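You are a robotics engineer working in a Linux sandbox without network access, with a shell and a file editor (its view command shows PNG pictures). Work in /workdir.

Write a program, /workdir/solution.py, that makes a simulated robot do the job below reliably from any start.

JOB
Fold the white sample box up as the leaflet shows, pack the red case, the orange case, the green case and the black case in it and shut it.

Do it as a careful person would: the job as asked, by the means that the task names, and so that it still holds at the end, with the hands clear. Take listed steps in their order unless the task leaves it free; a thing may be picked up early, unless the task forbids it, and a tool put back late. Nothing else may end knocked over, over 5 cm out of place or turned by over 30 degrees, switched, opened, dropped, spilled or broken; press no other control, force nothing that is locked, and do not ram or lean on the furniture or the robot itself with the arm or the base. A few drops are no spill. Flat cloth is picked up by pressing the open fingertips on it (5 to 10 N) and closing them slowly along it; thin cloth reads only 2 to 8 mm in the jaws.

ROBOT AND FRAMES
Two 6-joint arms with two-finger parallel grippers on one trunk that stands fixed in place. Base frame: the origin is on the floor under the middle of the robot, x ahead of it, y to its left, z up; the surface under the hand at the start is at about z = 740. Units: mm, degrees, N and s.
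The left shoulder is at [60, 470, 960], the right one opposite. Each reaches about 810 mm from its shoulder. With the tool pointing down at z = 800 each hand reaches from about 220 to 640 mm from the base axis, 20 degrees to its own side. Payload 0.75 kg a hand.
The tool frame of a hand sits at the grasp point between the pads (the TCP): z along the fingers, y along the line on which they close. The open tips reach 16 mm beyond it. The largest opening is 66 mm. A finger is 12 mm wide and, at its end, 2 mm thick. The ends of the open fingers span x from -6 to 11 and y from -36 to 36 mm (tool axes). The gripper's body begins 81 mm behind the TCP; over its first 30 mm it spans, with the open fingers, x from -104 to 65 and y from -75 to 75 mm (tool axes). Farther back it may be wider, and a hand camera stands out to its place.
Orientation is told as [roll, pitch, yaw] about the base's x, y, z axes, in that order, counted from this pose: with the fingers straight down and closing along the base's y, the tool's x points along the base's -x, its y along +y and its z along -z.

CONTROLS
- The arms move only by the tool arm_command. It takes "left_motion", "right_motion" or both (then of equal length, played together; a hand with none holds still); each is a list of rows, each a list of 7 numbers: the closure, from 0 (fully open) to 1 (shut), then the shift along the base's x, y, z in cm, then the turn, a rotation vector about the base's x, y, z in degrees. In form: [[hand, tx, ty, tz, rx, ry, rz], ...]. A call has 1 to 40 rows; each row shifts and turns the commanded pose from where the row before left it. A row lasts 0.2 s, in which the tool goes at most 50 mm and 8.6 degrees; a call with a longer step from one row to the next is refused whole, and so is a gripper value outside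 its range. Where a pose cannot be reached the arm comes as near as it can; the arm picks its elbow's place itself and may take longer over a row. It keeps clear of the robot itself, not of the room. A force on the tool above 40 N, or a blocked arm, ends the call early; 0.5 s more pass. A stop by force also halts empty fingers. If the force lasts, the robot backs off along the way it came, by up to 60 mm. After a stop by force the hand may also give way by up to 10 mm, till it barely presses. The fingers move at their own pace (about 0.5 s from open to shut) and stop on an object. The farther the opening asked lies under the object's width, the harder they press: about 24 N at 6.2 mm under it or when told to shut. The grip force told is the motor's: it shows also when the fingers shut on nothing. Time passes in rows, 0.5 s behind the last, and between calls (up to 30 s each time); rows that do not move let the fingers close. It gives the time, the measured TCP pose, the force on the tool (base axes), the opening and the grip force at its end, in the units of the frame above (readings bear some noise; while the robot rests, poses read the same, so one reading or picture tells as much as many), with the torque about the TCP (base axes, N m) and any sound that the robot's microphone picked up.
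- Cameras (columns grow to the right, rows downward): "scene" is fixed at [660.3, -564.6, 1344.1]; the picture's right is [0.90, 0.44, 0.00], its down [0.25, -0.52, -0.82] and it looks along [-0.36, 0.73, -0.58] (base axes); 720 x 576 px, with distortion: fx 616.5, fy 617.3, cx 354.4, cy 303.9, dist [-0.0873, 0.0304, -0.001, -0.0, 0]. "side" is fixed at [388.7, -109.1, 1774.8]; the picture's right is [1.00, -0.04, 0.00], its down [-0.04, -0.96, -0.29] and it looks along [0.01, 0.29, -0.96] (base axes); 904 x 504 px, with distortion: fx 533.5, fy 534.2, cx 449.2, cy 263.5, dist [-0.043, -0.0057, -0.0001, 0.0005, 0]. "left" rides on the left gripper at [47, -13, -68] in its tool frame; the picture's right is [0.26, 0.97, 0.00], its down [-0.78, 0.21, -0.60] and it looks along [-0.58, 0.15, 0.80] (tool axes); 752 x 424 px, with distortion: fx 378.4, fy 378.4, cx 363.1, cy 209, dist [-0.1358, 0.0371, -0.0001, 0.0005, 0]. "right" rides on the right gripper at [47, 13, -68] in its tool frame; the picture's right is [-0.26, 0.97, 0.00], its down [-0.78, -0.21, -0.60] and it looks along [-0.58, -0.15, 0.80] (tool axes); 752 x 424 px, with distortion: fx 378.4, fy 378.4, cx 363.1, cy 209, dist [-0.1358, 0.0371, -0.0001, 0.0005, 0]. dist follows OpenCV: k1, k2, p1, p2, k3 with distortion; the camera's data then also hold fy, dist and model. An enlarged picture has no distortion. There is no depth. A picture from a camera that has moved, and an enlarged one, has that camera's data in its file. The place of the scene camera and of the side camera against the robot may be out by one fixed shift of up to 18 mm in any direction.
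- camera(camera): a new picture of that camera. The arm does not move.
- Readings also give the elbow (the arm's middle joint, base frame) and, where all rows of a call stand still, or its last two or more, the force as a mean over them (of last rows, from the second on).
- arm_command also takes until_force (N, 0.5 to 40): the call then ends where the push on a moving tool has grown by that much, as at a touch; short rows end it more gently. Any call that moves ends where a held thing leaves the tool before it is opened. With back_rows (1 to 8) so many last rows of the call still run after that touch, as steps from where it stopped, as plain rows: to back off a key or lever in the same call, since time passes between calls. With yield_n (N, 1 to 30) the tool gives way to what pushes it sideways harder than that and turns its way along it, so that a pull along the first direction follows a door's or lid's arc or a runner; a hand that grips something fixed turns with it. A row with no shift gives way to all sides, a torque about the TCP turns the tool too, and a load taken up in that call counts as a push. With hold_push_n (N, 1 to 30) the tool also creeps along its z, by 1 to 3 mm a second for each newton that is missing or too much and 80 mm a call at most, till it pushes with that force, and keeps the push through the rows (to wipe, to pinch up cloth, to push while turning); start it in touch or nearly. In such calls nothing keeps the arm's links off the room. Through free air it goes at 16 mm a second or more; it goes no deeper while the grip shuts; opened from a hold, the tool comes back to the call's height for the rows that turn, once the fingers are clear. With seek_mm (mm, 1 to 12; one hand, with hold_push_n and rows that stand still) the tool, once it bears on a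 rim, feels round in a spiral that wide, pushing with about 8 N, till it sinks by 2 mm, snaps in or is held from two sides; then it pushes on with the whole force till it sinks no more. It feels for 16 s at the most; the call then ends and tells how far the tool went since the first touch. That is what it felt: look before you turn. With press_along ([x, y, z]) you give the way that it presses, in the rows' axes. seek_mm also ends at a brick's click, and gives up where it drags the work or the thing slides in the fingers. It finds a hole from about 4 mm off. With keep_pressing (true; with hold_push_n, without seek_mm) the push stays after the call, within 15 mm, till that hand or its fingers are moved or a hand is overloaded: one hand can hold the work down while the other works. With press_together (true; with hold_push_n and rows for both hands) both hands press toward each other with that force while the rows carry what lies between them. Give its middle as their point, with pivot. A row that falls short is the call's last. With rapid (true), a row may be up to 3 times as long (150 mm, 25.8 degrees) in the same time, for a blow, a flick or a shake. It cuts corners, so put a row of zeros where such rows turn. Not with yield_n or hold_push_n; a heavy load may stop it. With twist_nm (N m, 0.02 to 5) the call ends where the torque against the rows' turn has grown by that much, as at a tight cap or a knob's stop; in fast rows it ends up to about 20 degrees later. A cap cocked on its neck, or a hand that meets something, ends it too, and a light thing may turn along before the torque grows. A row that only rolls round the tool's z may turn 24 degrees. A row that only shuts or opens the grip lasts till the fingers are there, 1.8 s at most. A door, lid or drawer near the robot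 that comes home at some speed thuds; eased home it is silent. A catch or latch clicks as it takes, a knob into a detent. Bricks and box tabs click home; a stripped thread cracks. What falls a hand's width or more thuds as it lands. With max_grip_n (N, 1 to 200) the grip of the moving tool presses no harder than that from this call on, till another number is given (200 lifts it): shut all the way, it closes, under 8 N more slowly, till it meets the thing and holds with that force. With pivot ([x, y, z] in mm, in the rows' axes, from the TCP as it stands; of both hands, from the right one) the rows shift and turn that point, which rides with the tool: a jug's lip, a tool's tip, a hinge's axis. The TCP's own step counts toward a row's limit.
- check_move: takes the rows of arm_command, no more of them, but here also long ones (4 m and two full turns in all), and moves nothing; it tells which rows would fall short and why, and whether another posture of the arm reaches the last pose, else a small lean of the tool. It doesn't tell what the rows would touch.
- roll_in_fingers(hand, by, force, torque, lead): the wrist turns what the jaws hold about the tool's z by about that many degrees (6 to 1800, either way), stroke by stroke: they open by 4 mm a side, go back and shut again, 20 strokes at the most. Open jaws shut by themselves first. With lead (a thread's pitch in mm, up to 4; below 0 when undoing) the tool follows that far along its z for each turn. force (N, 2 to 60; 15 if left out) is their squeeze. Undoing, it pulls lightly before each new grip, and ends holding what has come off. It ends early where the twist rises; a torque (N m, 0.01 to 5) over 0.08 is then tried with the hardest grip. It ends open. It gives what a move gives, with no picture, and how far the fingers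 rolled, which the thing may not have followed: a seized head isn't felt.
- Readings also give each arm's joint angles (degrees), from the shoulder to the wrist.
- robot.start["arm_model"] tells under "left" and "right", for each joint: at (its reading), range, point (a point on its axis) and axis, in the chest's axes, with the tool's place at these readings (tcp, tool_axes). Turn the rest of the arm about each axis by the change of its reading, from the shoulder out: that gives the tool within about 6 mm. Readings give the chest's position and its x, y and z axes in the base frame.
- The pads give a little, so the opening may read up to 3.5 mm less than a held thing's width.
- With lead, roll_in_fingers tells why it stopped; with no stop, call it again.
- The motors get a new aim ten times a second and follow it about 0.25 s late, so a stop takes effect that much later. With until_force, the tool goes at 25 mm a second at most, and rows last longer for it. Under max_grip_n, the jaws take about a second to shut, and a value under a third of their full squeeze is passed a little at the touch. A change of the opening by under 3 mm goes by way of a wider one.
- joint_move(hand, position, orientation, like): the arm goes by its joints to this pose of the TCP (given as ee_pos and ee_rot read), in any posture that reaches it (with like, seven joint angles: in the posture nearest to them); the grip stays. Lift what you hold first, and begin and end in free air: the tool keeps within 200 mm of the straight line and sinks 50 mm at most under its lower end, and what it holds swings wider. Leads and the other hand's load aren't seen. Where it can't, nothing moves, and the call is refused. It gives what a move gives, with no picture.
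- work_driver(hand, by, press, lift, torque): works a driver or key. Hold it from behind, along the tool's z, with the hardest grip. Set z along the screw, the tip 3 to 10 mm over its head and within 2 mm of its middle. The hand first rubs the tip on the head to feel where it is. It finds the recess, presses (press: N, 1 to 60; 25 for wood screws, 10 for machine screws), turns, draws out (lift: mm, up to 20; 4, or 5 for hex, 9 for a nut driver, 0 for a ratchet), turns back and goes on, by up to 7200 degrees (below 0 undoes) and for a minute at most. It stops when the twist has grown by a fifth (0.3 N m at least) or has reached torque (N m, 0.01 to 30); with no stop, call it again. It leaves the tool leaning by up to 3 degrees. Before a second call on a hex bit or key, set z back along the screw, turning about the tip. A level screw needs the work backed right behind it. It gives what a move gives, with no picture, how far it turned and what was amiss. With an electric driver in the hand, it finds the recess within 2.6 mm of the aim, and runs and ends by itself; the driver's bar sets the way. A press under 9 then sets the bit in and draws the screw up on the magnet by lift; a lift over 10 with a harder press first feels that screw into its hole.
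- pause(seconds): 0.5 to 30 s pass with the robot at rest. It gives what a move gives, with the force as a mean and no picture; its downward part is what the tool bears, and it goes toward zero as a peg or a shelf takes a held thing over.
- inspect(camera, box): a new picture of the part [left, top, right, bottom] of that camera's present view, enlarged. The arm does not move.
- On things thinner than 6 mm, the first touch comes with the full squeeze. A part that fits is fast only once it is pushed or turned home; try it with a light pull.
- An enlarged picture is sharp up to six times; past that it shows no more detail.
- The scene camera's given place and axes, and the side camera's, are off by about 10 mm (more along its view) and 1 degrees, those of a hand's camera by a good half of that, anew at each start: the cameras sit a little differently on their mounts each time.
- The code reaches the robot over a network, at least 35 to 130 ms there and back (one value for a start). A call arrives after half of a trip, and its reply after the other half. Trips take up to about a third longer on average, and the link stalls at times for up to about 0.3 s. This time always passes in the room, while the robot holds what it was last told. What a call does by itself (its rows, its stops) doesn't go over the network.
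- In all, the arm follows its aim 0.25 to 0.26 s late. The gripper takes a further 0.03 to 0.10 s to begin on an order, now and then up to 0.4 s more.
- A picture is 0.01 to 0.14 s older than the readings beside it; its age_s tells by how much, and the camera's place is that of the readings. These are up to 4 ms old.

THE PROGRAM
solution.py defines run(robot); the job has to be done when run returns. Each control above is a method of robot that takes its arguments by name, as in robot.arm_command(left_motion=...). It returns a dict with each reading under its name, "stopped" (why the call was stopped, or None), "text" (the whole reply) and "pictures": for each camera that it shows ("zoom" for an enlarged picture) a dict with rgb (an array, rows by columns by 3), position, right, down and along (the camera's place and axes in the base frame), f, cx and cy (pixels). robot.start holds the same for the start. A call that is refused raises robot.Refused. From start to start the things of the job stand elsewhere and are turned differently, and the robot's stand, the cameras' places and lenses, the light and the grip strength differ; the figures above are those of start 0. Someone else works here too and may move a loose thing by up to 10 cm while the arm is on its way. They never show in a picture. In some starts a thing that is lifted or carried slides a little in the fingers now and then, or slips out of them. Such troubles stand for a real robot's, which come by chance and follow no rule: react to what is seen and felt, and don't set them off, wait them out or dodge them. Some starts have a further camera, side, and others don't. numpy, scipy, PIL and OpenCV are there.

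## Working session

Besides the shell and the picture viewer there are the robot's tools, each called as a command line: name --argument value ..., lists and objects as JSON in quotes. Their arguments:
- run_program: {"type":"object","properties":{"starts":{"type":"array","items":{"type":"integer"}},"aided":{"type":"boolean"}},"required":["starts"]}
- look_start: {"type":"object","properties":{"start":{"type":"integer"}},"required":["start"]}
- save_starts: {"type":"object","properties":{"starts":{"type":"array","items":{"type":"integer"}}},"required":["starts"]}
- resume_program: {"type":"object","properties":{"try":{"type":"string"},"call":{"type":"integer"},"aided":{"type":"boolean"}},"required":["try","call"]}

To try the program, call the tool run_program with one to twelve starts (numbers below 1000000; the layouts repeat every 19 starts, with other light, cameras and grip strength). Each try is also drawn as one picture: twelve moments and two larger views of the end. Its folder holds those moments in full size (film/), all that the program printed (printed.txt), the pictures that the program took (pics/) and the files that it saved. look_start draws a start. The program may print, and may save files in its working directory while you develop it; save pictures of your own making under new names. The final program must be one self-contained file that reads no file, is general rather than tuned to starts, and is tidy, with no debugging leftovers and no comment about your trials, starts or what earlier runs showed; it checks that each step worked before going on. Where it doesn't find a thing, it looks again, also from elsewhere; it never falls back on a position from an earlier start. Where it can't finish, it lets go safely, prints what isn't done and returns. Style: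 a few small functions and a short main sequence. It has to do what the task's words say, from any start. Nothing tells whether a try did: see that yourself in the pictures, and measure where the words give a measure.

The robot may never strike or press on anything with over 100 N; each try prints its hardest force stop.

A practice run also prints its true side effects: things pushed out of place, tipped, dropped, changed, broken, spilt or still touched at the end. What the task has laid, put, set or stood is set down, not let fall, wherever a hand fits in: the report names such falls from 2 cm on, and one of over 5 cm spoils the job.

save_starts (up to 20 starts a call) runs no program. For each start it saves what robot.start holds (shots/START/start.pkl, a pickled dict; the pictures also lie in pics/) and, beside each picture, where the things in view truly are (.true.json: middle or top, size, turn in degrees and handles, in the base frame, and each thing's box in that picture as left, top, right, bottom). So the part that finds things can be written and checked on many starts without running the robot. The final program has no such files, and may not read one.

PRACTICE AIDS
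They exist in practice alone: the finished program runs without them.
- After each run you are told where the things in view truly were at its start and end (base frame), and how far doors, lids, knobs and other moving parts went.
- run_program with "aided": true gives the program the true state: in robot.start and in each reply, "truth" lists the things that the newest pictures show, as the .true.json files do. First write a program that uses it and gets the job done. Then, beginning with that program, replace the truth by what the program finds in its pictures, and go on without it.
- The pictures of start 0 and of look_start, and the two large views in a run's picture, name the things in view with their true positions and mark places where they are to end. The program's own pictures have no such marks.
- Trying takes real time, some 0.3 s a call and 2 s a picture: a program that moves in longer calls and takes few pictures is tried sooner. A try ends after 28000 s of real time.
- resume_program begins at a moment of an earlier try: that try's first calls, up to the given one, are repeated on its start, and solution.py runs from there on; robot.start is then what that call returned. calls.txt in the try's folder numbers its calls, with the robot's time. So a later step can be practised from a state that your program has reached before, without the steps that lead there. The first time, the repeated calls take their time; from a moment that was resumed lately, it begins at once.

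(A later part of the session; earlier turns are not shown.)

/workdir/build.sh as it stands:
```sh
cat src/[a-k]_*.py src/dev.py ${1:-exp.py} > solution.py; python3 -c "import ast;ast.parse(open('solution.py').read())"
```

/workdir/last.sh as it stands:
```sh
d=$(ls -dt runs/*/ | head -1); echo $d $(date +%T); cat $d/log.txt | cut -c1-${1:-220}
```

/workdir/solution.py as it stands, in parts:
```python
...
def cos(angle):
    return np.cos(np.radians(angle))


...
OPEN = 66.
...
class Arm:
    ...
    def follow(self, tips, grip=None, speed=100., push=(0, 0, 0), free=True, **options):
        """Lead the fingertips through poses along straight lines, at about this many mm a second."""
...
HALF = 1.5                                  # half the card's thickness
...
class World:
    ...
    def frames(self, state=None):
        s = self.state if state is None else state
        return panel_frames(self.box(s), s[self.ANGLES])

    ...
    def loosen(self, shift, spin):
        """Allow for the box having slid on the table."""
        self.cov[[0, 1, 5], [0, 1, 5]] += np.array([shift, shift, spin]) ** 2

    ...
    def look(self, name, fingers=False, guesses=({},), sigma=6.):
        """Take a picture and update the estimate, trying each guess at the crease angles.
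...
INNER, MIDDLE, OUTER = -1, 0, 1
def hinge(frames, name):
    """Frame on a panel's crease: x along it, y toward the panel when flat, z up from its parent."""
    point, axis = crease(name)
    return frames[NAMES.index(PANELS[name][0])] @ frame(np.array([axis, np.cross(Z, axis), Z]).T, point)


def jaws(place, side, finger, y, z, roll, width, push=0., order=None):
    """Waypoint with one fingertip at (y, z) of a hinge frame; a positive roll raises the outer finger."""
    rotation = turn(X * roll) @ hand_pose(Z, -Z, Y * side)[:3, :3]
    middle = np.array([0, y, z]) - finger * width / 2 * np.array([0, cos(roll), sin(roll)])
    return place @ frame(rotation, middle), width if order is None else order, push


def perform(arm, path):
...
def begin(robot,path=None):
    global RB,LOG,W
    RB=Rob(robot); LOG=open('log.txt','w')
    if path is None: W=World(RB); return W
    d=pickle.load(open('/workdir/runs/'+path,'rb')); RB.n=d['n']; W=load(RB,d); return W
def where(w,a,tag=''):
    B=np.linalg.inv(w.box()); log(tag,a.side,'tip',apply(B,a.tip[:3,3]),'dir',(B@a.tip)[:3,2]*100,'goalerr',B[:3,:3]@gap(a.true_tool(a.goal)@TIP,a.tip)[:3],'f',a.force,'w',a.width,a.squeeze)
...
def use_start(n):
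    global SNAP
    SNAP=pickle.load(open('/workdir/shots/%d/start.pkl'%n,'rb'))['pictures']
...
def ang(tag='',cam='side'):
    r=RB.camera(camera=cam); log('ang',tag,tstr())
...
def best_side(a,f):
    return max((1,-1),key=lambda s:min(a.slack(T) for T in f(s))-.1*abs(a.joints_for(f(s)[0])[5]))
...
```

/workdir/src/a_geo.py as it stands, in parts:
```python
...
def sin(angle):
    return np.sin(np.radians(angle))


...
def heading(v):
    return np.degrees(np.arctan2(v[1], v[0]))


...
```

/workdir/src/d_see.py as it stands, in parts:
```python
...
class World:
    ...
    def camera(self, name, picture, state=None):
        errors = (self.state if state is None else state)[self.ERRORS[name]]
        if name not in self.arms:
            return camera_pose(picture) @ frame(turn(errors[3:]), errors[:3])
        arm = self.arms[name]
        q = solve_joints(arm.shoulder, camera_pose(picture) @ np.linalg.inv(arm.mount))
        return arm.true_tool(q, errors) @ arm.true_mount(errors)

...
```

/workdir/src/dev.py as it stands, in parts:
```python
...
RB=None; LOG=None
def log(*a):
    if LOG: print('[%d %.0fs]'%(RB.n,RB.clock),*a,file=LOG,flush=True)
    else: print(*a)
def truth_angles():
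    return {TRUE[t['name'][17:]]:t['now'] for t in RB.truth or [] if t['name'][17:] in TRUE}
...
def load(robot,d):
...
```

```bash
cd /workdir && cat src/dev.py exp.py; ls runs | tail -20
```

```text
# ---- development harness
import pickle, sys, time, os, traceback
np.set_printoptions(precision=1, suppress=True, linewidth=220)
TRUE={'right side':'side+','left side':'side-','right front ear':'front ear+','left front ear':'front ear-','right back ear':'back ear+','left back ear':'back ear-','front wall':'front','wall top':'rim','inner wall':'inner','back wall':'back','lid':'lid','right lid wing':'wing+','left lid wing':'wing-','lid flap':'flap'}
SHORT=dict(zip(NAMES,'B s+ s- fe+ fe- be+ be- F rim in bk lid w+ w- flap'.split()))
class Rob:
    def __init__(s,r): s.r=r; s.n=0; s.start=r.start; s.Refused=r.Refused; s.last=r.start; s.truth=r.start.get('truth'); s.clock=0; s.trace=[]
    def __getattr__(s,k):
        def f(**kw):
            s.n+=1; r=getattr(s.r,k)(**kw); s.last=r; s.clock=r.get('clock',s.clock)
            if r.get('pictures'): s.truth=r.get('truth')
            if k=='arm_command':
                extra=[' '.join(l for l in r['text'].split('chest axes')[-1].split('\n')[1:] if not l.startswith('stops so far'))]
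                if extra and extra[0].strip(): log('   !!',extra[0].strip()[:300])
            return r
        return f
RB=None; LOG=None
def log(*a):
    if LOG: print('[%d %.0fs]'%(RB.n,RB.clock),*a,file=LOG,flush=True)
    else: print(*a)
def truth_angles():
    return {TRUE[t['name'][17:]]:t['now'] for t in RB.truth or [] if t['name'][17:] in TRUE}
def truth_box():
    for t in RB.truth or []:
        if t['name']=='white sample box': return t
def tstr():
    b=truth_box(); a=truth_angles()
    return ('T(%d %d %d y%d t%d) '%(*b['centre'],b['yaw'],b['tilt']) if b else '')+' '.join('%s=%.0f'%(SHORT[k],a[k]) for k in NAMES if k in a and abs(a[k])>.7)
def overlay(w,name,view,state):
    im=view.picture['rgb'][...,::-1].copy(); C=w.camera(name,view.picture,state)
    P=[(project(view.picture,C,box_edges(w.frames(state),C)[1]),(0,0,255))]
    if name in w.arms: P.append((project(view.picture,w.arms[name].true_mount(state[w.ERRORS[name]]),finger_edges(w.arms[name].width)[0]),(0,255,0)))
    for U,c in P:
        for u in U:
            if abs(u).max()<3000: cv2.circle(im,(int(u[0]*8),int(u[1]*8)),8,c,-1,cv2.LINE_AA,3)
    return im
def DEBUG(w,name,view,state,share,n,fingers):
    if RB is None: return
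    if fingers: log('fingers',name,'%.2f/%d'%(share,n),state[w.ERRORS[name]][11:]); return
    log('look',name,'%.2f/%d'%(share,n),state[[0,1,5]],' '.join('%s=%.0f'%(SHORT[k],a) for k,a in zip(NAMES[1:],state[6:20]) if abs(a)>.7),'|',tstr())
    os.makedirs('dbg',exist_ok=True); cv2.imwrite('dbg/%03d_%s.jpg'%(RB.n,name),overlay(w,name,view,state))
def dump(w):
    return dict(n=RB.n,state=w.state.copy(),cov=w.cov.copy(),arms={k:{a:b for a,b in v.__dict__.items() if a not in('robot','errors')} for k,v in w.arms.items()},extra={a:b for a,b in w.__dict__.items() if a not in ('robot','state','cov','arms')})
def ckpt(w,name):
    RB.pause(seconds=.5)
    pickle.dump(dump(w),open('ck_%s.pkl'%name,'wb')); log('CKPT',name)
def load(robot,d):
    w=World.__new__(World); w.robot=robot; w.state=d['state'].copy(); w.cov=d['cov'].copy(); w.arms={}; w.__dict__.update(d['extra'])
    for k,v in d['arms'].items():
        a=Arm.__new__(Arm); a.push=np.zeros(3); a.__dict__.update(v); a.robot=robot; a.errors=w.state[w.ERRORS[k]]; w.arms[k]=a
        old=a.reading
        if k+'_ee_pos' in robot.start:
            a.read(robot.start)
            if np.linalg.norm(gap(old,a.reading)[:3])>3: log('RESYNC',k,gap(old,a.reading)); a.resync()
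    return w
def begin(robot,path=None):
    global RB,LOG,W
    RB=Rob(robot); LOG=open('log.txt','w')
    if path is None: W=World(RB); return W
    d=pickle.load(open('/workdir/runs/'+path,'rb')); RB.n=d['n']; W=load(RB,d); return W
def where(w,a,tag=''):
    B=np.linalg.inv(w.box()); log(tag,a.side,'tip',apply(B,a.tip[:3,3]),'dir',(B@a.tip)[:3,2]*100,'goalerr',B[:3,:3]@gap(a.true_tool(a.goal)@TIP,a.tip)[:3],'f',a.force,'w',a.width,a.squeeze)
def snap(w,cam='scene',centre=(0,20,20),r=170,tag=''):
    pic=SNAP[cam]; C=camera_pose(pic); p=apply(w.box(),centre); u=project(pic,C,p); s=r*pic['f']/np.linalg.norm(p-C[:3,3]); H,W=pic['rgb'].shape[:2]
    b=[int(max(u[0]-s,0)),int(max(u[1]-s*.75,0)),int(min(u[0]+s,W)),int(min(u[1]+s*.75,H))]
    z=RB.inspect(camera=cam,box=b)['pictures']['zoom']; os.makedirs('dbg',exist_ok=True); cv2.imwrite('dbg/%03d_z%s.jpg'%(RB.n,tag),z['rgb'][...,::-1]); log('snap',tag,tstr())
def use_start(n):
    global SNAP
    SNAP=pickle.load(open('/workdir/shots/%d/start.pkl'%n,'rb'))['pictures']
def run(robot):
    try: main(robot)
    except Exception: log(traceback.format_exc()[-1200:])
def pair(w,a,b,along):
    """Pose and width with the -y finger's lowest corner at a and the +y finger's at b (box frame)."""
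    a,b=np.array(a,float),np.array(b,float); T=hand_pose((a+b)/2,along,b-a)
    T[:3,3]+=T[:3,0]*5*np.sign(T[2,0])*min(1,abs(T[2,0])*8)
    return w.box()@T,np.linalg.norm(b-a)
def tru(w,a,tag=''):
    r=RB.camera(camera=a.side); os.makedirs('dbg',exist_ok=True); cv2.imwrite('dbg/%03d_%s.jpg'%(RB.n,tag),overlay(w,a.side,View(r['pictures'][a.side]),w.state)); log('pic',tag,tstr())
def low(w,p,along,across,width,which=-1):
    """Pose (base frame) with the lowest corner of finger `which` (-1/+1 along across, 0 middle) at p (box frame)."""
    T=hand_pose(p,along,np.array(across,float)); T[:3,3]-=T[:3,1]*which*width/2
    T[:3,3]+=T[:3,0]*5*np.sign(T[2,0])*min(1,abs(T[2,0])*8)
    return w.box()@T
def press(w,a,p,along,across,depth=10):
    a.swing(low(w,np.add(p,[0,0,50]),along,across,0),0); a.follow([low(w,np.add(p,[0,0,8]),along,across,0)]); T=low(w,p,along,across,0); a.follow([T,T],speed=25,push=[Z*0,-Z*depth]); where(w,a,'press')
def ang(tag='',cam='side'):
    r=RB.camera(camera=cam); log('ang',tag,tstr())
def viewpose(arm,target,dist,along,across):
    T=hand_pose(np.zeros(3),along,np.array(across,float)); C=T@np.linalg.inv(TIP)@arm.true_mount()
    return shifted(T,target-C[:3,3]-dist*unit(C[:3,2]-.25*C[:3,1]))
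def calib(w,a):
    c=apply(w.box(),[0,-10,0]); Rz=turn(Z*heading(c-a.shoulder))
    for k,(dist,al,yaw) in enumerate([(270,(0,0,-1),0),(220,(.1,.5,-1),50),(220,(.1,-.5,-1),-50),(200,(-.2,0,-1),0),(200,(.6,0,-1),90)]):
        T=viewpose(a,c,dist,Rz@al,Rz@turn(Z*yaw)@Y); log(T[:3,3],a.joints_for(T))
        if a.slack(T)<0: continue
        a.swing(T,66); where(w,a); w.look(a.side,fingers=k==0)
    log(a.errors); log(a.servo*10)
def zoom(a,box,tag):
    z=RB.inspect(camera=a.side,box=box)['pictures']['zoom']; os.makedirs('dbg',exist_ok=True); cv2.imwrite('dbg/%03d_z%s.jpg'%(RB.n,tag),z['rgb'][...,::-1]); log('snap',tag,tstr())
def best_side(a,f):
    return max((1,-1),key=lambda s:min(a.slack(T) for T in f(s))-.1*abs(a.joints_for(f(s)[0])[5]))
def cur_side(a,H):
    return 1 if a.tip[:3,1]@H[:3,1]>0 else -1
def show(w,a,path,pics=True):
    for k,stage in enumerate(path):
        perform(a,[stage]); where(w,a,'st%d'%k)
        if pics is True or (pics and k in pics): tru(w,a,'st%d'%k)
def fold(w,a,name,L,want,goal=150):
    for k in range(7):
        rest=w.angle(name)
        if rest>want: break
        H=hinge(w.frames(),name); s=best_side(a,lambda s:[jaws(H,s,0,0,10,r,30)[0] for r in (0,45)]) if k==0 else cur_side(a,H)
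        try: reach=stroke(a,H,s,L,rest,goal)
        except Failed: reach=goal; a.follow([shifted(a.tip,Z*50)],OPEN,free=False)
        w.loosen(4,1); g=max(.56*(reach-10),reach-65); w.look('left',guesses=[{name:x} for x in np.linspace(rest,g+5,int((g+5-rest)/12)+2)])
def main(robot):
    w=begin(robot,'013_start18/ck_cal.pkl'); use_start(18); a=w.arms['left']
    fold(w,a,'side+',42.8,77); fold(w,a,'side-',42.8,77)
    ckpt(w,'a')
018_start10
019_start10
020_start10
021_start10
022_start10
023_start10
024_start10
025_start10
026_start10
027_start10
028_start10
029_start10
030_start10
031_start10
032_start18
033_start18
034_start18
035_start18
036_start18
037_start18
```

```bash
cd /workdir && ls v pics start0 start0/pics | head -80; python3 -c "
import json
d=json.load(open('shots/18/pics/000_scene.true.json')) if __import__('os').path.exists('shots/18/pics/000_scene.true.json') else None
print(d)
" | cut -c1-3500; ls shots/18 shots/18/pics
```

```text
pics:

start0:
pics

start0/pics:
000_left.json
000_left.png
000_right.json
000_right.png
000_scene.json
000_scene.png
000_side.json
000_side.png

v:
c00.png
c01.png
c02.png
c03.png
c04.png
c05.png
c06.png
c07.png
c08.png
c09.png
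c10.png
c11.png
c12.png
c13.png
c14.png
c15.png
c16.png
c17.png
c18.png
c19.png
c20.png
c21.png
c22.png
c23.png
c24.png
c25.png
c26.png
c27.png
c28.png
c29.png
c30.png
c31.png
c32.png
c33.png
c34.png
c35.png
c36.png
c37.png
c38.png
c39.png
c40.png
c41.png
c42.png
c43.png
f_left.png
f_right.png
gleft0.png
gleft2.png
gright0.png
gright2.png
m.png
rect.png
scenes0.png
scenes1.png
scenes2.png
scenes3.png
{'time_s': 0.0, 'things': [{'name': 'white sample box', 'centre': [404.0, 214.0, 741.0], 'size': [173.0, 138.0, 3.0], 'yaw': 31.0, 'tilt': 0, 'foot_top_z': [740.0, 743.0], 'box': [346, 243, 488, 309]}, {'name': 'case', 'centre': [617.0, 96.0, 748.0], 'size': [46.0, 46.0, 17.0], 'yaw': -80.0, 'tilt': 0, 'foot_top_z': [740.0, 757.0], 'box': [536, 331, 577, 365]}, {'name': 'white sample box inside', 'top': [403.0, 216.0, 743.0], 'size': [146.0, 101.0], 'yaw': 31.0}, {'name': 'case', 'centre': [542.0, -77.0, 748.0], 'size': [46.0, 46.0, 17.0], 'yaw': 33.0, 'tilt': 0, 'foot_top_z': [740.0, 757.0], 'box': [447, 406, 503, 452]}, {'name': 'case', 'centre': [657.0, -128.0, 748.0], 'size': [46.0, 46.0, 17.0], 'yaw': 2.0, 'tilt': 0, 'foot_top_z': [740.0, 757.0], 'box': [551, 461, 601, 514]}, {'name': 'case', 'centre': [413.0, -58.0, 748.0], 'size': [46.0, 46.0, 17.0], 'yaw': -4.0, 'tilt': 0, 'foot_top_z': [740.0, 757.0], 'box': [342, 371, 393, 415]}, {'name': 'white sample box left side', 'centre': [311.0, 158.0, 741.0], 'moves': 'turns', 'axis': [-0.52, 0.85, 0.0], 'pivot': [330.0, 169.0, 741.0], 'now': 0.0, 'shut_open': [90.0, 0.0], 'box': [320, 257, 369, 313]}, {'name': 'white sample box front wall', 'centre': [451.0, 137.0, 741.0], 'moves': 'turns', 'axis': [-0.85, -0.52, 0.0], 'pivot': [440.0, 155.0, 741.0], 'now': -0.0, 'shut_open': [90.0, 0.0], 'box': [370, 292, 502, 329]}, {'name':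 'white sample box left front ear', 'centre': [360.0, 79.0, 741.0], 'handles': [[378.0, 65.0, 741.0]], 'moves': 'turns', 'axis': [-0.85, -0.52, 0.0], 'pivot': [345.0, 101.0, 741.0], 'now': -0.0, 'shut_open': [90.0, 0.0], 'box': [340, 307, 378, 336]}, {'name': 'white sample box wall top', 'centre': [464.0, 116.0, 741.0], 'moves': 'turns', 'axis': [-0.85, -0.52, 0.0], 'pivot': [462.0, 119.0, 741.0], 'now': -0.0, 'shut_open': [90.0, 0.0], 'box': [381, 310, 500, 331]}, {'name': 'white sample box back wall', 'centre': [356.0, 292.0, 741.0], 'moves': 'turns', 'axis': [0.85, 0.52, 0.0], 'pivot': [368.0, 273.0, 741.0], 'now': -0.0, 'shut_open': [90.0, 0.0], 'box': [340, 229, 454, 256]}, {'name': 'white sample box left back ear', 'centre': [265.0, 235.0, 741.0], 'handles': [[263.0, 255.0, 741.0]], 'moves': 'turns', 'axis': [0.85, 0.52, 0.0], 'pivot': [277.0, 213.0, 741.0], 'now': 0.0, 'shut_open': [90.0, 0.0], 'box': [317, 240, 345, 260]}, {'name': 'white sample box inner wall', 'centre': [477.0, 95.0, 741.0], 'handles': [[484.0, 84.0, 741.0]], 'moves': 'turns', 'axis': [-0.85, -0.52, 0.0], 'pivot': [466.0, 113.0, 741.0], 'now': 0.0, 'shut_open': [90.0, 0.0], 'box': [382, 313, 511, 351]}, {'name': 'white sample box right side', 'centre': [496.0, 271.0, 741.0], 'moves': 'turns', 'axis': [0.52, -0.85, 0.0], 'pivot': [477.0, 259.0, 741.0], 'now': 0.0, 'shut_open': [90.0, 0.0], 'box': [456, 240, 516, 292]}, {'name': 'white sample box right front ear', 'centre': [544.0, 191.0, 741.0], 'handles': [[551.0, 171.0, 741.0]], 'moves': 'turns', 'axis': [-0.85, -0.52, 0.0], 'pivot': [531.0, 215.0, 741.0], 'now': -0.0, 'shut_open': [90.0, 0.0], 'box': [490, 287, 524, 314]}, {'name': 'white sample box right back ear', 'centre': [449.0, 347.0, 741.0], 'handles': [[436.0, 361.0, 741.0]], 'moves':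 'turns', 'axis': [0.85, 0.52, 0.0], 'pivot': [462.0, 327.0, 741.0], 'now': 0.0, 'shut_open': [90.0, 0.0], 'box': [447, 226, 480, 244]}]}
shots/18:
pics
start.pkl

shots/18/pics:
000_left.json
000_left.png
000_left.true.json
000_right.json
000_right.png
000_right.true.json
000_scene.json
000_scene.png
000_scene.true.json
000_side.json
000_side.png
000_side.true.json
```

View /workdir/start0/pics/000_scene.png

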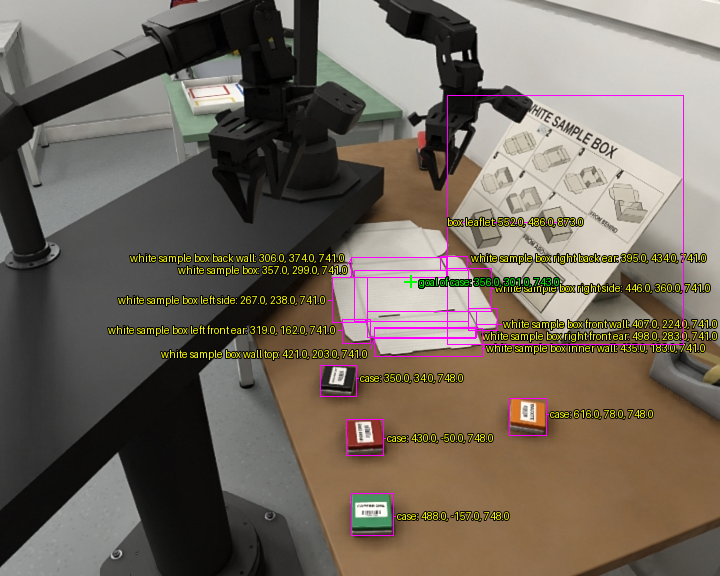

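```bash
cd /workdir && cat runs/037_start18/log.txt | cut -c1-200 | head -70; echo; cat runs/034_start18/log.txt | cut -c1-200 | head -30; tail -30 runs/034_start18/solution.py
```

```text
[13 20s] closed left tip [102.3  -0.9   0.1] dir [ -3.7   0.  -99.9] goalerr [ 3.7 -0.9  0.1] f [ 0.5  3.1 18.4] w 56.5 12.0
[14 24s] peak left tip [96.  -0.8 14.3] dir [ 49.8   0.8 -86.7] goalerr [-1.8 -0.8 -0.8] f [ 2.2 -0.6 20.2] w 50.7 0.0
[15 24s] ang planned 39 d=14 T(406 215 741 y32 t0) s+=4
[18 26s] look left 0.90/132 [406.1 216.6  31.9] s+=4 | T(407 216 741 y32 t0) s+=4
[22 33s] closed left tip [102.2  -2.9   0.4] dir [  -2.4   -0.4 -100. ] goalerr [ 2.6 -2.9 -0.3] f [14.9 -4.2 14.1] w 58.7 8.7
[23 36s] peak left tip [96.2 -2.8 15.1] dir [ 49.5   0.8 -86.9] goalerr [-0.9 -2.8 -0.5] f [ 8.5 -3.7 14.7] w 53.7 3.9
[24 36s] ang planned 41 d=16 T(408 216 741 y32 t0) s+=47
[27 39s] look left 0.91/131 [406.2 219.2  32.2] s+=18 | T(407 218 741 y32 t0) s+=18
[31 45s] closed left tip [99.4 -1.2  0.8] dir [  -0.9   -0.1 -100. ] goalerr [ 1.7 -1.2 -0.4] f [13.2 -1.8 16.1] w 59.0 9.1
[32 49s]    !! stopped in row 20 (left hand): the force on the tool passed its limit at 40 N (the readings are from after the stop); the commanded pose is now the measured one
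[34 50s] look left 0.90/124 [391.6 212.9  31.1] s+=34 | T(393 210 741 y31 t0) s+=34
[40 61s] closed left tip [88.6 -0.3  0.2] dir [  -2.5   -0.9 -100. ] goalerr [-2.3 -0.3 -1. ] f [ 5.7 -0.4 21.5] w 49.7 4.5
[41 65s] peak left tip [78.5  0.8 14. ] dir [ 69.1   0.1 -72.3] goalerr [ 1.3  0.8 -0.9] f [ 4.6  2.3 24.7] w 35.0 0.0
[42 65s] ang planned 92 d=14 T(392 209 741 y31 t0) s+=101
[45 69s] look left 0.91/130 [390.3 210.9  31.2] s+=50 | T(391 209 741 y31 t0) s+=50
[49 80s] peak left tip [62.7 -0.9  7.6] dir [ 61.8  -0.5 -78.6] goalerr [ 1.4 -0.9  0.5] f [ 1.3  3.8 22.5] w 17.4 5.8
[50 80s] ang planned 149 d=32 T(391 209 741 y31 t0) s+=146 fe+=-25 be+=-25
[53 84s] look left 0.57/133 [389.6 209.   31.3] s+=76 | T(390 208 742 y31 t0) s+=76 fe+=-6 be+=-6
[57 96s]    !! stopped in row 26 (left hand): the held thing left the tool; the commanded pose is now the measured one
[58 97s]    !! stopped in row 1 (left hand): the held thing left the tool; the commanded pose is now the measured one
[59 98s] peak left tip [57.9  1.5  8.8] dir [ 62.4  -0.1 -78.1] goalerr [2.6 1.5 0.4] f [15.8 -5.7 16.4] w 21.5 2.7
[60 98s] ang planned 149 d=40 T(389 208 741 y31 t0) s+=143 fe+=-19 be+=-19
[63 101s] look left 0.56/142 [384.6 208.7  31.3] s+=82 | T(385 207 741 y31 t0) s+=82 fe+=-7 be+=-7
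[67 108s] closed left tip [-100.9    0.3   -0.7] dir [  4.5   0.2 -99.9] goalerr [-1.4  0.3 -0.8] f [-6.2  0.3 23.9] w 59.2 8.8
[68 112s] peak left tip [-94.6   2.2  13.6] dir [-48.5   0.6 -87.5] goalerr [ 1.3  2.2 -2.1] f [-8.2  0.1 22.5] w 50.6 0.2
[69 112s] ang planned 41 d=17 T(382 205 741 y31 t0) s+=82 fe+=-7
[70 113s]    !! stopped in row 1 (left hand): the force on the tool passed its limit at 41 N (the readings are from after the stop); the commanded pose is now the measured one
[72 114s] look left 0.88/151 [383.2 208.1  30.6] s+=82 | T(383 207 742 y31 t0) s+=82 fe+=-7
[76 122s] closed left tip [-101.3    0.4   -0.7] dir [  4.7  -0.1 -99.9] goalerr [-1.8  0.4 -0.8] f [-1.4 -2.3 17.8] w 58.3 7.6
[77 126s] peak left tip [-95.3   2.7  13.5] dir [-48.7   1.  -87.3] goalerr [ 1.1  2.7 -2. ] f [-7.8  2.7 21. ] w 50.8 0.2
[78 126s] ang planned 41 d=16 T(380 206 741 y30 t0) s+=82 fe+=-7
[81 128s] look left 0.90/165 [379.7 207.6  30. ] s+=82 | T(380 206 741 y30 t0) s+=82 be+=-7
[85 135s] closed left tip [-101.7    1.7   -1. ] dir [  4.5   0.5 -99.9] goalerr [-2.2  1.7 -1.1] f [-8.5  6.4 17.6] w 58.8 6.6
[86 139s] peak left tip [-95.    2.2  13.5] dir [-49.2   0.8 -87. ] goalerr [ 1.8  2.2 -2.2] f [-12.4   5.9  25. ] w 50.4 0.0
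[87 139s] ang planned 41 d=16 T(378 204 741 y30 t0) s+=82
[88 139s]    !! stopped in row 2 (left hand): the force on the tool passed its limit at 45 N (the readings are from after the stop); the commanded pose is now the measured one
[90 141s] look left 0.92/164 [378.1 206.8  29.7] s+=82 | T(379 205 741 y30 t0) s+=82 be+=-7
[94 149s] closed left tip [-102.7   -0.9   -1.2] dir [  4.6  -0.2 -99.9] goalerr [-3.2 -0.9 -1.3] f [-4.2 -4.3 17. ] w 58.2 7.4
[95 153s] peak left tip [-97.4   1.6  13.5] dir [-48.4  -0.1 -87.5] goalerr [ 0.4  1.6 -2. ] f [-7.  -1.  18.8] w 51.2 0.0
[96 153s] ang planned 41 d=16 T(375 203 741 y29 t0) s+=82 fe+=-7
[99 155s] look left 0.89/168 [373.6 205.3  28.9] s+=82 s-=1 | T(374 203 741 y29 t0) s+=82 be+=-7
[104 167s] closed left tip [-102.3   -0.9   -0.9] dir [  4.   -0.1 -99.9] goalerr [-3.6 -0.9 -1.2] f [-1.2 -4.5 18.4] w 57.1 13.6
[105 170s] peak left tip [-98.3   1.4  13.4] dir [-48.8   0.6 -87.3] goalerr [-0.7  1.4 -1.9] f [-8.5  1.  20.1] w 50.4 0.0
[106 170s] ang planned 40 d=15 T(371 202 741 y28 t0) s+=81
[109 173s] look left 0.92/157 [369.7 204.   28.3] s+=82 s-=1 | T(370 202 741 y28 t0) s+=81 fe+=-7
[113 179s] closed left tip [-101.8   -0.7   -1.1] dir [  4.5  -0.3 -99.9] goalerr [-2.3 -0.7 -1.3] f [-5.   1.  14.4] w 58.1 7.2
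[114 182s] peak left tip [-97.    1.9  13.3] dir [-48.5   0.4 -87.4] goalerr [-0.   1.9 -2.2] f [-7.7  0.9 21. ] w 50.9 0.1
[115 182s] ang planned 41 d=16 T(366 201 741 y27 t0) s+=81 fe+=-7
[118 185s] look left 0.90/165 [365.1 203.2  27.5] s+=82 | T(366 201 741 y27 t0) s+=81 fe+=-7
[122 191s] closed left tip [-101.6    1.4   -1.2] dir [  4.5   0.6 -99.9] goalerr [-2.1  1.4 -1.3] f [-2.4 -2.7 17.4] w 58.8 7.9
[123 195s] peak left tip [-95.6   2.4  13.4] dir [-49.3   1.2 -87. ] goalerr [ 1.1  2.4 -2.2] f [-7.9  4.6 20.7] w 50.2 0.0
[124 195s] ang planned 41 d=16 T(362 199 741 y27 t0) s+=81
[127 198s] look left 0.88/165 [362.4 200.6  27.1] s+=82 s-=1 | T(363 198 741 y27 t0) s+=81 fe+=-7
[128 200s] CKPT a

[12 20s] closed left tip [102.9  -1.    0. ] dir [ -3.6   0.2 -99.9] goalerr [ 0.6 -1.  -0.4] f [-1.6  0.1 19.3] w 52.2 12.2
[13 24s] peak left tip [96.7 -0.7 13.3] dir [ 49.6   0.6 -86.8] goalerr [-2.  -0.7 -1.7] f [ 3.2 -2.1 19.5] w 46.8 0.0
[14 24s] ang side+ planned 45 T(404 214 741 y31 t0) s+=11
[17 26s] look left 0.89/128 [403.4 215.1  31.5] s+=10 | T(403 214 741 y31 t0) s+=11
[21 34s] closed left tip [101.3  -1.3   1.2] dir [   0.5   -0.1 -100. ] goalerr [ 3.  -1.3 -0.3] f [ 7.   2.  17.6] w 59.3 0.0
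[22 38s] peak left tip [89.  -0.2 19.6] dir [ 70.3   1.1 -71.1] goalerr [ 2.7 -0.2 -0.4] f [ 7.6 -0.6 18.9] w 49.8 0.1
[23 38s] ang side+ planned 70 T(405 215 741 y32 t0) s+=11
[26 41s] look left 0.91/132 [401.7 217.2  31.8] s+=11 | T(403 216 742 y32 t0) s+=11
[30 48s] closed left tip [99.3  0.4  0.6] dir [  -0.6    0.3 -100. ] goalerr [ 1.1  0.4 -0.9] f [12.5 -2.4 19.1] w 62.4 7.0
[31 52s] peak left tip [87.3  0.9 19.5] dir [ 70.6   1.9 -70.8] goalerr [ 1.1  0.9 -0.4] f [-1.   3.5 23.4] w 50.9 0.1
[32 52s] ang side+ planned 70 T(402 215 741 y32 t0) s+=53
[35 55s] look left 0.91/133 [400.6 217.6  31.8] s+=29 | T(402 216 742 y32 t0) s+=30
[39 61s] closed left tip [94.1 -1.   0.9] dir [  -0.1   -0.4 -100. ] goalerr [ 0.2 -1.  -0.6] f [15.1 -4.  17.4] w 60.5 2.2
[40 65s] peak left tip [78.5 -0.3 15.4] dir [ 70.    1.4 -71.4] goalerr [ 0.2 -0.3 -0.7] f [ 4.1 -0.6 20.2] w 39.1 0.1
[41 65s] ang side+ planned 98 T(403 216 741 y32 t0) s+=101
[44 68s] look left 0.90/129 [401.  217.7  32. ] s+=49 | T(402 217 741 y32 t0) s+=49
[48 75s] closed left tip [85.5 -0.1  0.6] dir [  -0.6   -0.  -100. ] goalerr [ 0.5 -0.1 -0.9] f [ 8.7  0.7 21.7] w 58.9 0.0
[49 82s] peak left tip [64.6  1.5  7.6] dir [ 47.1   0.7 -88.2] goalerr [4.4 1.5 3.3] f [ 2.2 -0.9 26.2] w 12.9 8.4
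[50 82s] ang side+ planned 165 T(399 216 741 y31 t0) s+=145 fe+=-17 be+=-17
[53 86s] look left 0.63/131 [397.1 217.2  31.6] s+=78 | T(398 216 741 y31 t0) s+=79 fe+=-3 be+=-3
[57 92s] closed left tip [76.1 -0.2  0.8] dir [  -0.2    0.2 -100. ] goalerr [ 3.2 -0.2 -0.7] f [12.6 -0.2 22. ] w 50.9 0.1
[58 99s] peak left tip [56.6  2.4 10. ] dir [ 47.2   1.2 -88.1] goalerr [3.1 2.4 4.9] f [-2.2  2.2 29.7] w 18.4 8.2
[59 99s] ang side+ planned 165 T(399 217 741 y31 t0) s+=149 fe+=-28 be+=-28
[62 102s] look left 0.59/144 [398.  219.5  31.4] s+=84 | T(399 218 741 y31 t0) s+=84 fe+=-10 be+=-10
[66 109s] closed left tip [-103.    -1.2   -0.2] dir [  4.3   0.3 -99.9] goalerr [-0.7 -1.2 -0.7] f [ 2.7 -2.1 17.1] w 52.3 11.8
[67 113s] peak left tip [-98.6  -0.2  13.5] dir [-48.   -0.3 -87.7] goalerr [ 0.1 -0.2 -1.5] f [-10.7   2.2  19.7] w 49.7 3.4
[68 113s] ang side- planned 45 T(397 217 741 y31 t0) s+=84 s-=40 F=1
[71 116s] look left 0.87/152 [398.2 217.4  31.1] s+=84 s-=11 | T(398 217 741 y31 t0) s+=84 s-=14 fe+=-10 F=1
[75 123s] closed left tip [-99.8   0.3  -0.1] dir [   0.9    0.4 -100. ] goalerr [-1.5  0.3 -1.5] f [-1.9 -3.8 15.5] w 59.5 0.0
[76 127s] peak left tip [-88.8   2.9  18.2] dir [-69.6   1.  -71.8] goalerr [-2.6  2.9 -1.7] f [-12.6   0.5  21.5] w 49.7 0.1
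    c=apply(w.box(),[0,-10,0]); Rz=turn(Z*heading(c-a.shoulder))
    for k,(dist,al,yaw) in enumerate([(270,(0,0,-1),0),(220,(.1,.5,-1),50),(220,(.1,-.5,-1),-50),(200,(-.2,0,-1),0),(200,(.6,0,-1),90)]):
        T=viewpose(a,c,dist,Rz@al,Rz@turn(Z*yaw)@Y); log(T[:3,3],a.joints_for(T))
        if a.slack(T)<0: continue
        a.swing(T,66); where(w,a); w.look(a.side,fingers=k==0)
    log(a.errors); log(a.servo*10)
def zoom(a,box,tag):
    z=RB.inspect(camera=a.side,box=box)['pictures']['zoom']; os.makedirs('dbg',exist_ok=True); cv2.imwrite('dbg/%03d_z%s.jpg'%(RB.n,tag),z['rgb'][...,::-1]); log('snap',tag,tstr())
def best_side(a,f):
    return max((1,-1),key=lambda s:min(a.slack(T) for T in f(s))-.1*abs(a.joints_for(f(s)[0])[5]))
def cur_side(a,H):
    return 1 if a.tip[:3,1]@H[:3,1]>0 else -1
def show(w,a,path,pics=True):
    for k,stage in enumerate(path):
        perform(a,[stage]); where(w,a,'st%d'%k)
        if pics is True or (pics and k in pics): tru(w,a,'st%d'%k)
def fold(w,a,name,L,want,goal=165):
    for k in range(6):
        rest=w.angle(name)
        if rest>want: break
        H=hinge(w.frames(),name); s=best_side(a,lambda s:[p[0] for st in stroke_path(H,s,L,rest)[0] for p in st[1]]) if k==0 else cur_side(a,H)
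        P,reach=stroke_path(H,s,L,rest,goal); perform(a,P[:4]); where(w,a,'closed')
        try: perform(a,P[4:5])
        except Failed: pass
        where(w,a,'peak'); ang('%s planned %.0f'%(name,reach)); perform(a,P[5:])
        w.loosen(3,1); g=.56*(reach-10); w.look('left',guesses=[{name:x} for x in np.linspace(rest,g+5,int((g+5-rest)/12)+2)])
def main(robot):
    w=begin(robot,'013_start18/ck_cal.pkl'); use_start(18); a=w.arms['left']
    fold(w,a,'side+',42.8,80); fold(w,a,'side-',42.8,80)
    ckpt(w,'a')
```

```bash
cd /workdir && grep -l max_grip runs/*/solution.py; cat > exp.py <<'E'
def scoop(w,a,name,L,force,first,d=14,rolls=(-2.5,-1.5,-.5,1,4,8)):
    H=hinge(w.frames(),name); s=best_side(a,lambda s:[jaws(H,s,0,0,10,r,30)[0] for r in (0,45)])
    def at(roll,width,order,z=HALF,push=18.): return jaws(H,s,INNER,-d,z,roll,width,push,order)
    def go(sp,pts,**o):
        poses,widths,pushes=zip(*pts); a.follow(poses,widths[-1],sp,-np.outer(pushes,Z),free=False,**o)
    W0=L+d+5
    perform(a,[(0,[at(first,W0,W0,60,0)]),(100,[at(first,W0,W0,9,0)]),(40,[at(first,W0,W0,1,0),at(first,W0,W0,1,16)])]); where(w,a,'down')
    go(40,[at(first,L+d+2,0,push=16)],max_grip_n=force); where(w,a,'shut')
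    for r in rolls:
        th=max(r+2.5,0)*(L+d)/L
        go(30,[at(r,np.sqrt(L*L+d*d+2*L*d*cos(th)),0)]); where(w,a,'r%.1f'%r)
    ang('%s f%.0f'%(name,force))
    go(50,[at(rolls[-1],OPEN,OPEN,4,0)],max_grip_n=200); perform(a,[(100,[at(0,OPEN,OPEN,60,0)])])
    w.loosen(4,1); w.look('left',guesses=[{name:x} for x in (0,12)])
def main(robot):
    w=begin(robot,'013_start18/ck_cal.pkl'); use_start(18); a=w.arms['left']
    scoop(w,a,'side-',42.8,7,-3.5)
    scoop(w,a,'side-',42.8,10,-3.5,rolls=(-2.5,-1.5,-.5,1,4,8,16,30))
    scoop(w,a,'side+',42.8,7,-3.5,rolls=(-2.5,-1.5,-.5,1,4,8,16,30))
E
sh build.sh; cat runs/013_start18/calls.txt | head -12
```

```text
runs/014_start10/solution.py
runs/015_start10/solution.py
runs/016_start10/solution.py
runs/018_start10/solution.py
runs/019_start10/solution.py
runs/020_start10/solution.py
runs/021_start10/solution.py
runs/022_start10/solution.py
1 1.8 s arm_command
2 1.9 s camera
3 5.5 s arm_command
4 5.5 s camera
5 10.9 s arm_command
6 11.0 s camera
7 14.3 s arm_command
8 14.4 s camera
```

resume_program --try "013_start18" --call 8 --aided true

```text
start 18: the program ran to its end; ended at 66 s after 46 calls; force stops 0; side effects: none; picture: runs/038_start18/film.png
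truly, at the start (base frame, mm): white sample box middle [404.0, 214.0, 741.0], turned 31.0 degrees; case middle [617.0, 96.0, 748.0], turned -80.0 degrees; white sample box inside top [403.0, 216.0, 743.0], turned 31.0 degrees; case middle [542.0, -77.0, 748.0], turned 33.0 degrees; case middle [657.0, -128.0, 748.0], turned 2.0 degrees; case middle [413.0, -58.0, 748.0], turned -4.0 degrees; white sample box left side middle [311.0, 158.0, 741.0], turned to 0.0 degrees (shut 90.0, open 0.0); white sample box front wall middle [451.0, 137.0, 741.0], turned to -0.0 degrees (shut 90.0, open 0.0); white sample box left front ear middle [360.0, 79.0, 741.0], turned to -0.0 degrees (shut 90.0, open 0.0); white sample box wall top middle [464.0, 116.0, 741.0], turned to -0.0 degrees (shut 90.0, open 0.0); white sample box back wall middle [356.0, 292.0, 741.0], turned to -0.0 degrees (shut 90.0, open 0.0); white sample box left back ear middle [265.0, 235.0, 741.0], turned to 0.0 degrees (shut 90.0, open 0.0); white sample box inner wall middle [477.0, 95.0, 741.0], turned to 0.0 degrees (shut 90.0, open 0.0); white sample box right side middle [496.0, 271.0, 741.0], turned to 0.0 degrees (shut 90.0, open 0.0); white sample box right front ear middle [544.0, 191.0, 741.0], turned to -0.0 degrees (shut 90.0, open 0.0); white sample box right back ear middle [449.0, 347.0, 741.0], turned to 0.0 degrees (shut 90.0, open 0.0)
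truly, at the end (base frame, mm): white sample box middle [427.0, 235.0, 742.0], turned 32.0 degrees; case middle [617.0, 96.0, 748.0], turned -80.0 degrees; white sample box inside top [426.0, 236.0, 743.0], turned 32.0 degrees; case middle [542.0, -77.0, 748.0], turned 33.0 degrees; case middle [657.0, -128.0, 748.0], turned 2.0 degrees; case middle [413.0, -58.0, 748.0], turned -4.0 degrees; white sample box right side middle [519.0, 291.0, 742.0], turned to 0.2 degrees (shut 90.0, open 0.0); white sample box right front ear middle [568.0, 212.0, 742.0], turned to 0.3 degrees (shut 90.0, open 0.0); white sample box right back ear middle [471.0, 368.0, 742.0], turned to 0.3 degrees (shut 90.0, open 0.0); white sample box front wall middle [475.0, 157.0, 742.0], turned to 0.2 degrees (shut 90.0, open 0.0); white sample box back wall middle [379.0, 312.0, 742.0], turned to 0.0 degrees (shut 90.0, open 0.0); white sample box wall top middle [488.0, 136.0, 742.0], turned to -0.0 degrees (shut 90.0, open 0.0); box leaflet middle [628.0, 419.0, 873.0], turned -51.0 degrees; white sample box inner wall middle [500.0, 115.0, 742.0], turned to -0.0 degrees (shut 90.0, open 0.0); white sample box right lid wing middle [416.0, 438.0, 742.0], turned to 0.0 degrees (shut 90.0, open 0.0); white sample box left side middle [335.0, 178.0, 746.0], turned to 11.9 degrees (shut 90.0, open 0.0)
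truly, parts that move: white sample box left side turns from 90 (shut) to 0 (open) degrees: 0 at the start, 0 to 35 on the way, 11.9 at the end; white sample box front wall turns from 90 (shut) to 0 (open) degrees: -0 at the start, -0 to 0.5 on the way, 0.2 at the end; white sample box left front ear turns from 90 (shut) to 0 (open) degrees: -0 at the start, -0 to 0.1 on the way, 0.1 at the end; white sample box wall top turns from 90 (shut) to 0 (open) degrees: -0 at the start, -0 to -0 on the way, -0 at the end; white sample box back wall turns from 90 (shut) to 0 (open) degrees: -0 at the start, -0 to 0.2 on the way, 0 at the end; white sample box left back ear turns from 90 (shut) to 0 (open) degrees: 0 at the start, 0 to 0.3 on the way, 0.3 at the end; white sample box inner wall turns from 90 (shut) to 0 (open) degrees: 0 at the start, 0 to 0 on the way, -0 at the end; white sample box right side turns from 90 (shut) to 0 (open) degrees: 0 at the start, 0 to 12.5 on the way, 0.2 at the end
```

```bash
cd /workdir && sh last.sh
```

```text
runs/038_start18/ 19:09:48
[11 18s] down left tip [-103.9   -0.3    0.3] dir [  6.7  -0.1 -99.8] goalerr [-0.6 -0.3  1.2] f [ 0.1  3.3 18.5] w 61.7 0.0
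[12 19s] shut left tip [-108.5   -0.3   -0.2] dir [  5.6   0.2 -99.8] goalerr [-6.7 -0.3  0.1] f [-12.7   1.3  17.2] w 52.1 5.0
[13 20s] r-2.5 left tip [-106.1   -0.2   -0.1] dir [  4.6   0.1 -99.9] goalerr [-5.2 -0.2 -0.3] f [-2.1 -6.1 19.4] w 47.0 7.5
[14 21s] r-1.5 left tip [-106.    -0.1    0.3] dir [   3.1    0.1 -100. ] goalerr [-5.1 -0.1 -0.5] f [-7.6 -2.1 18.9] w 47.0 8.2
[15 22s] r-0.5 left tip [-105.6    0.2    0.8] dir [   1.4    0.2 -100. ] goalerr [-4.7  0.2 -0.5] f [-10.2   1.6  17.6] w 46.6 7.9
[16 23s] r1.0 left tip [-105.5    0.6    1.3] dir [  -1.1    0.3 -100. ] goalerr [-4.6  0.6 -0.7] f [-8.5  1.3 17.4] w 46.6 7.9
[17 24s] r4.0 left tip [-104.9    0.5    2.6] dir [ -6.2  -0.3 -99.8] goalerr [-4.1  0.5 -0.9] f [-6.5 -1.8 17.8] w 47.0 8.1
[18 25s] r8.0 left tip [-103.7    2.6    4.3] dir [-13.2   0.4 -99.1] goalerr [-3.3  2.6 -1.2] f [-7.6  0.6 15.3] w 46.7 7.7
[19 25s] ang side- f7 T(404 216 741 y31 t0) s-=12
[22 27s] look left 0.91/182 [408.9 220.9  30.9]  | T(409 220 741 y31 t0) 
[25 32s] down left tip [-104.6   -2.1   -0.2] dir [  6.3  -0.1 -99.8] goalerr [-1.2 -2.1  0.7] f [ 5.6 -4.8 16.8] w 61.0 0.0
[26 34s] shut left tip [-106.6   -1.8   -0.7] dir [  5.5  -0.  -99.9] goalerr [-4.8 -1.8 -0.4] f [-0.3 -9.6 13.9] w 49.7 0.1
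[27 34s] r-2.5 left tip [-104.6   -1.3   -0.6] dir [  4.9   0.  -99.9] goalerr [-3.8 -1.3 -0.8] f [-3.6 -3.8 14. ] w 47.8 8.3
[28 35s] r-1.5 left tip [-104.5   -0.9   -0.2] dir [   2.9   -0.1 -100. ] goalerr [-3.6 -0.9 -1. ] f [-3.7 -4.8 14.4] w 47.8 8.3
[29 36s] r-0.5 left tip [-103.6    0.5    0.1] dir [   1.2    0.4 -100. ] goalerr [-2.8  0.4 -1.2] f [-3.1 -4.1 17.3] w 47.8 8.1
[30 37s] r1.0 left tip [-103.8    0.5    0.8] dir [  -0.8    0.1 -100. ] goalerr [-2.9  0.5 -1.2] f [-5.  -2.3 15.3] w 47.7 8.2
[31 38s] r4.0 left tip [-102.7    2.1    2.2] dir [ -6.5   0.7 -99.8] goalerr [-2.   2.1 -1.3] f [-7.1  2.6 13. ] w 47.3 8.2
[32 39s] r8.0 left tip [-102.5    2.6    3.9] dir [-12.8   0.3 -99.2] goalerr [-2.   2.6 -1.5] f [-7.9  2.4 12.4] w 47.6 8.2
[33 40s] r16.0 left tip [-101.6    2.8    7.2] dir [-26.2   0.3 -96.5] goalerr [-2.2  2.8 -1.9] f [-9.3  2.  14.9] w 46.9 8.2
[34 43s] r30.0 left tip [-99.6   3.1  12.2] dir [-48.6   0.7 -87.4] goalerr [-3.8  3.1 -2.7] f [-12.6   0.9  16.4] w 42.8 6.7
[35 43s] ang side- f10 T(410 224 741 y30 t0) s-=35
[38 46s] look left 0.82/176 [417.4 227.5  30. ] s-=11 | T(417 226 741 y30 t0) s-=12
[41 51s] down left tip [104.    3.5  -0.2] dir [ -6.1   0.5 -99.8] goalerr [0.7 3.5 0.7] f [-15.    5.3  17.8] w 61.4 0.1
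[42 52s] shut left tip [106.2   3.6  -0.4] dir [ -5.    0.8 -99.9] goalerr [ 4.4  3.6 -0.1] f [-6.2  6.7 15.7] w 55.3 4.7
[43 53s] r-2.5 left tip [104.1   3.8  -0.4] dir [ -3.8   1.2 -99.9] goalerr [ 3.2  3.8 -0.7] f [ 9.1 -0.7 20. ] w 51.5 8.1
[44 54s] r-1.5 left tip [104.1   3.8  -0.1] dir [  -2.9    0.9 -100. ] goalerr [ 3.2  3.8 -0.9] f [13.5 -1.  19.5] w 51.4 8.2
[45 55s] r-0.5 left tip [104.    3.5   0.4] dir [  -0.7    1.5 -100. ] goalerr [ 3.1  3.5 -0.8] f [12.6 -0.9 19.9] w 51.4 8.8
[46 56s] r1.0 left tip [104.    3.5   1.1] dir [   1.4    1.5 -100. ] goalerr [ 3.2  3.5 -0.9] f [11.2  0.  20.5] w 51.4 8.2
[47 57s] r4.0 left tip [104.    3.7   2.4] dir [  6.7   1.5 -99.8] goalerr [ 3.2  3.7 -1.1] f [11.4  0.  20.9] w 51.1 7.7
[48 58s] r8.0 left tip [103.6   3.5   4.3] dir [ 13.6   2.  -99. ] goalerr [ 3.1  3.5 -1.1] f [10.7  0.  19. ] w 50.7 7.1
[49 60s] r16.0 left tip [95.1  3.2  4.8] dir [ 26.4   2.8 -96.4] goalerr [-4.3  3.2 -4.4] f [ 4.2 -3.1 21.4] w 31.0 0.1
[50 63s] r30.0 left tip [89.5  7.4  0.8] dir [ 48.2   3.7 -87.5] goalerr [ -6.3   7.4 -14.1] f [ 3.5 -1.2  6.8] w 0.2 2.1
[51 63s] ang side+ f7 T(428 233 741 y32 t0) s-=12
[54 66s] look left 0.90/164 [425.4 235.3  31.9] s+=1 s-=11 | T(427 235 742 y32 t0) s-=12
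```

```bash
cd /workdir && cat > exp.py <<'E'
def rel(w,a,H,name,L,tag):
    RB.camera(camera='side'); th=truth_angles().get(name,np.nan); T=np.linalg.inv(H)@a.tip; u=T[:3,1]*np.sign(T[1,1])
    A,B=T[:3,3]-u*a.width/2,T[:3,3]+u*a.width/2
    log(tag,'th %.1f roll %.1f A'%(th,heading(u[1:])),A[1:],'B',B[1:],'B over corner %.1f'%(B[2]-(L*sin(th)-1.5*cos(th))),'w',a.width,a.squeeze,'f',H[:3,:3].T@a.force)
def scoop(w,a,name,L,force,first,d=14,rolls=(-2.5,-1.5,-.5,1,4,8)):
    H=hinge(w.frames(),name); s=best_side(a,lambda s:[jaws(H,s,0,0,10,r,30)[0] for r in (0,45)])
    def at(roll,width,order,z=HALF,push=18.): return jaws(H,s,INNER,-d,z,roll,width,push,order)
    def go(sp,pts,**o):
        poses,widths,pushes=zip(*pts); a.follow(poses,widths[-1],sp,-np.outer(pushes,Z),free=False,**o)
    W0=L+d+4
    perform(a,[(0,[at(first,W0,W0,60,0)]),(100,[at(first,W0,W0,9,0)]),(40,[at(first,W0,W0,1,0),at(first,W0,W0,1,16)])]); rel(w,a,H,name,L,'down')
    order=0 if force else L+d-6
    go(40,[at(first,L+d+2,order,push=16)],max_grip_n=force or 200); rel(w,a,H,name,L,'shut')
    for r in rolls:
        th=max(r+2.5,0)*(L+d)/L
        go(30,[at(r,np.sqrt(L*L+d*d+2*L*d*cos(th)),order)]); rel(w,a,H,name,L,'r%.1f'%r)
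        if a.width<40: break
    go(50,[at(r,OPEN,OPEN,4,0)],max_grip_n=200); perform(a,[(100,[at(0,OPEN,OPEN,60,0)])])
    w.loosen(4,1); w.look('left',guesses=[{name:x} for x in (0,12)])
def main(robot):
    w=begin(robot,'013_start18/ck_cal.pkl'); use_start(18); a=w.arms['left']
    scoop(w,a,'side+',42.8,7,-2.5,rolls=(-1,1,4,6,8,10,12,14,16))
    scoop(w,a,'side-',42.8,0,-2.5,rolls=(-1,1,4,6,8,10,12,14,16))
E
sh build.sh
```

```text
(no output)
```

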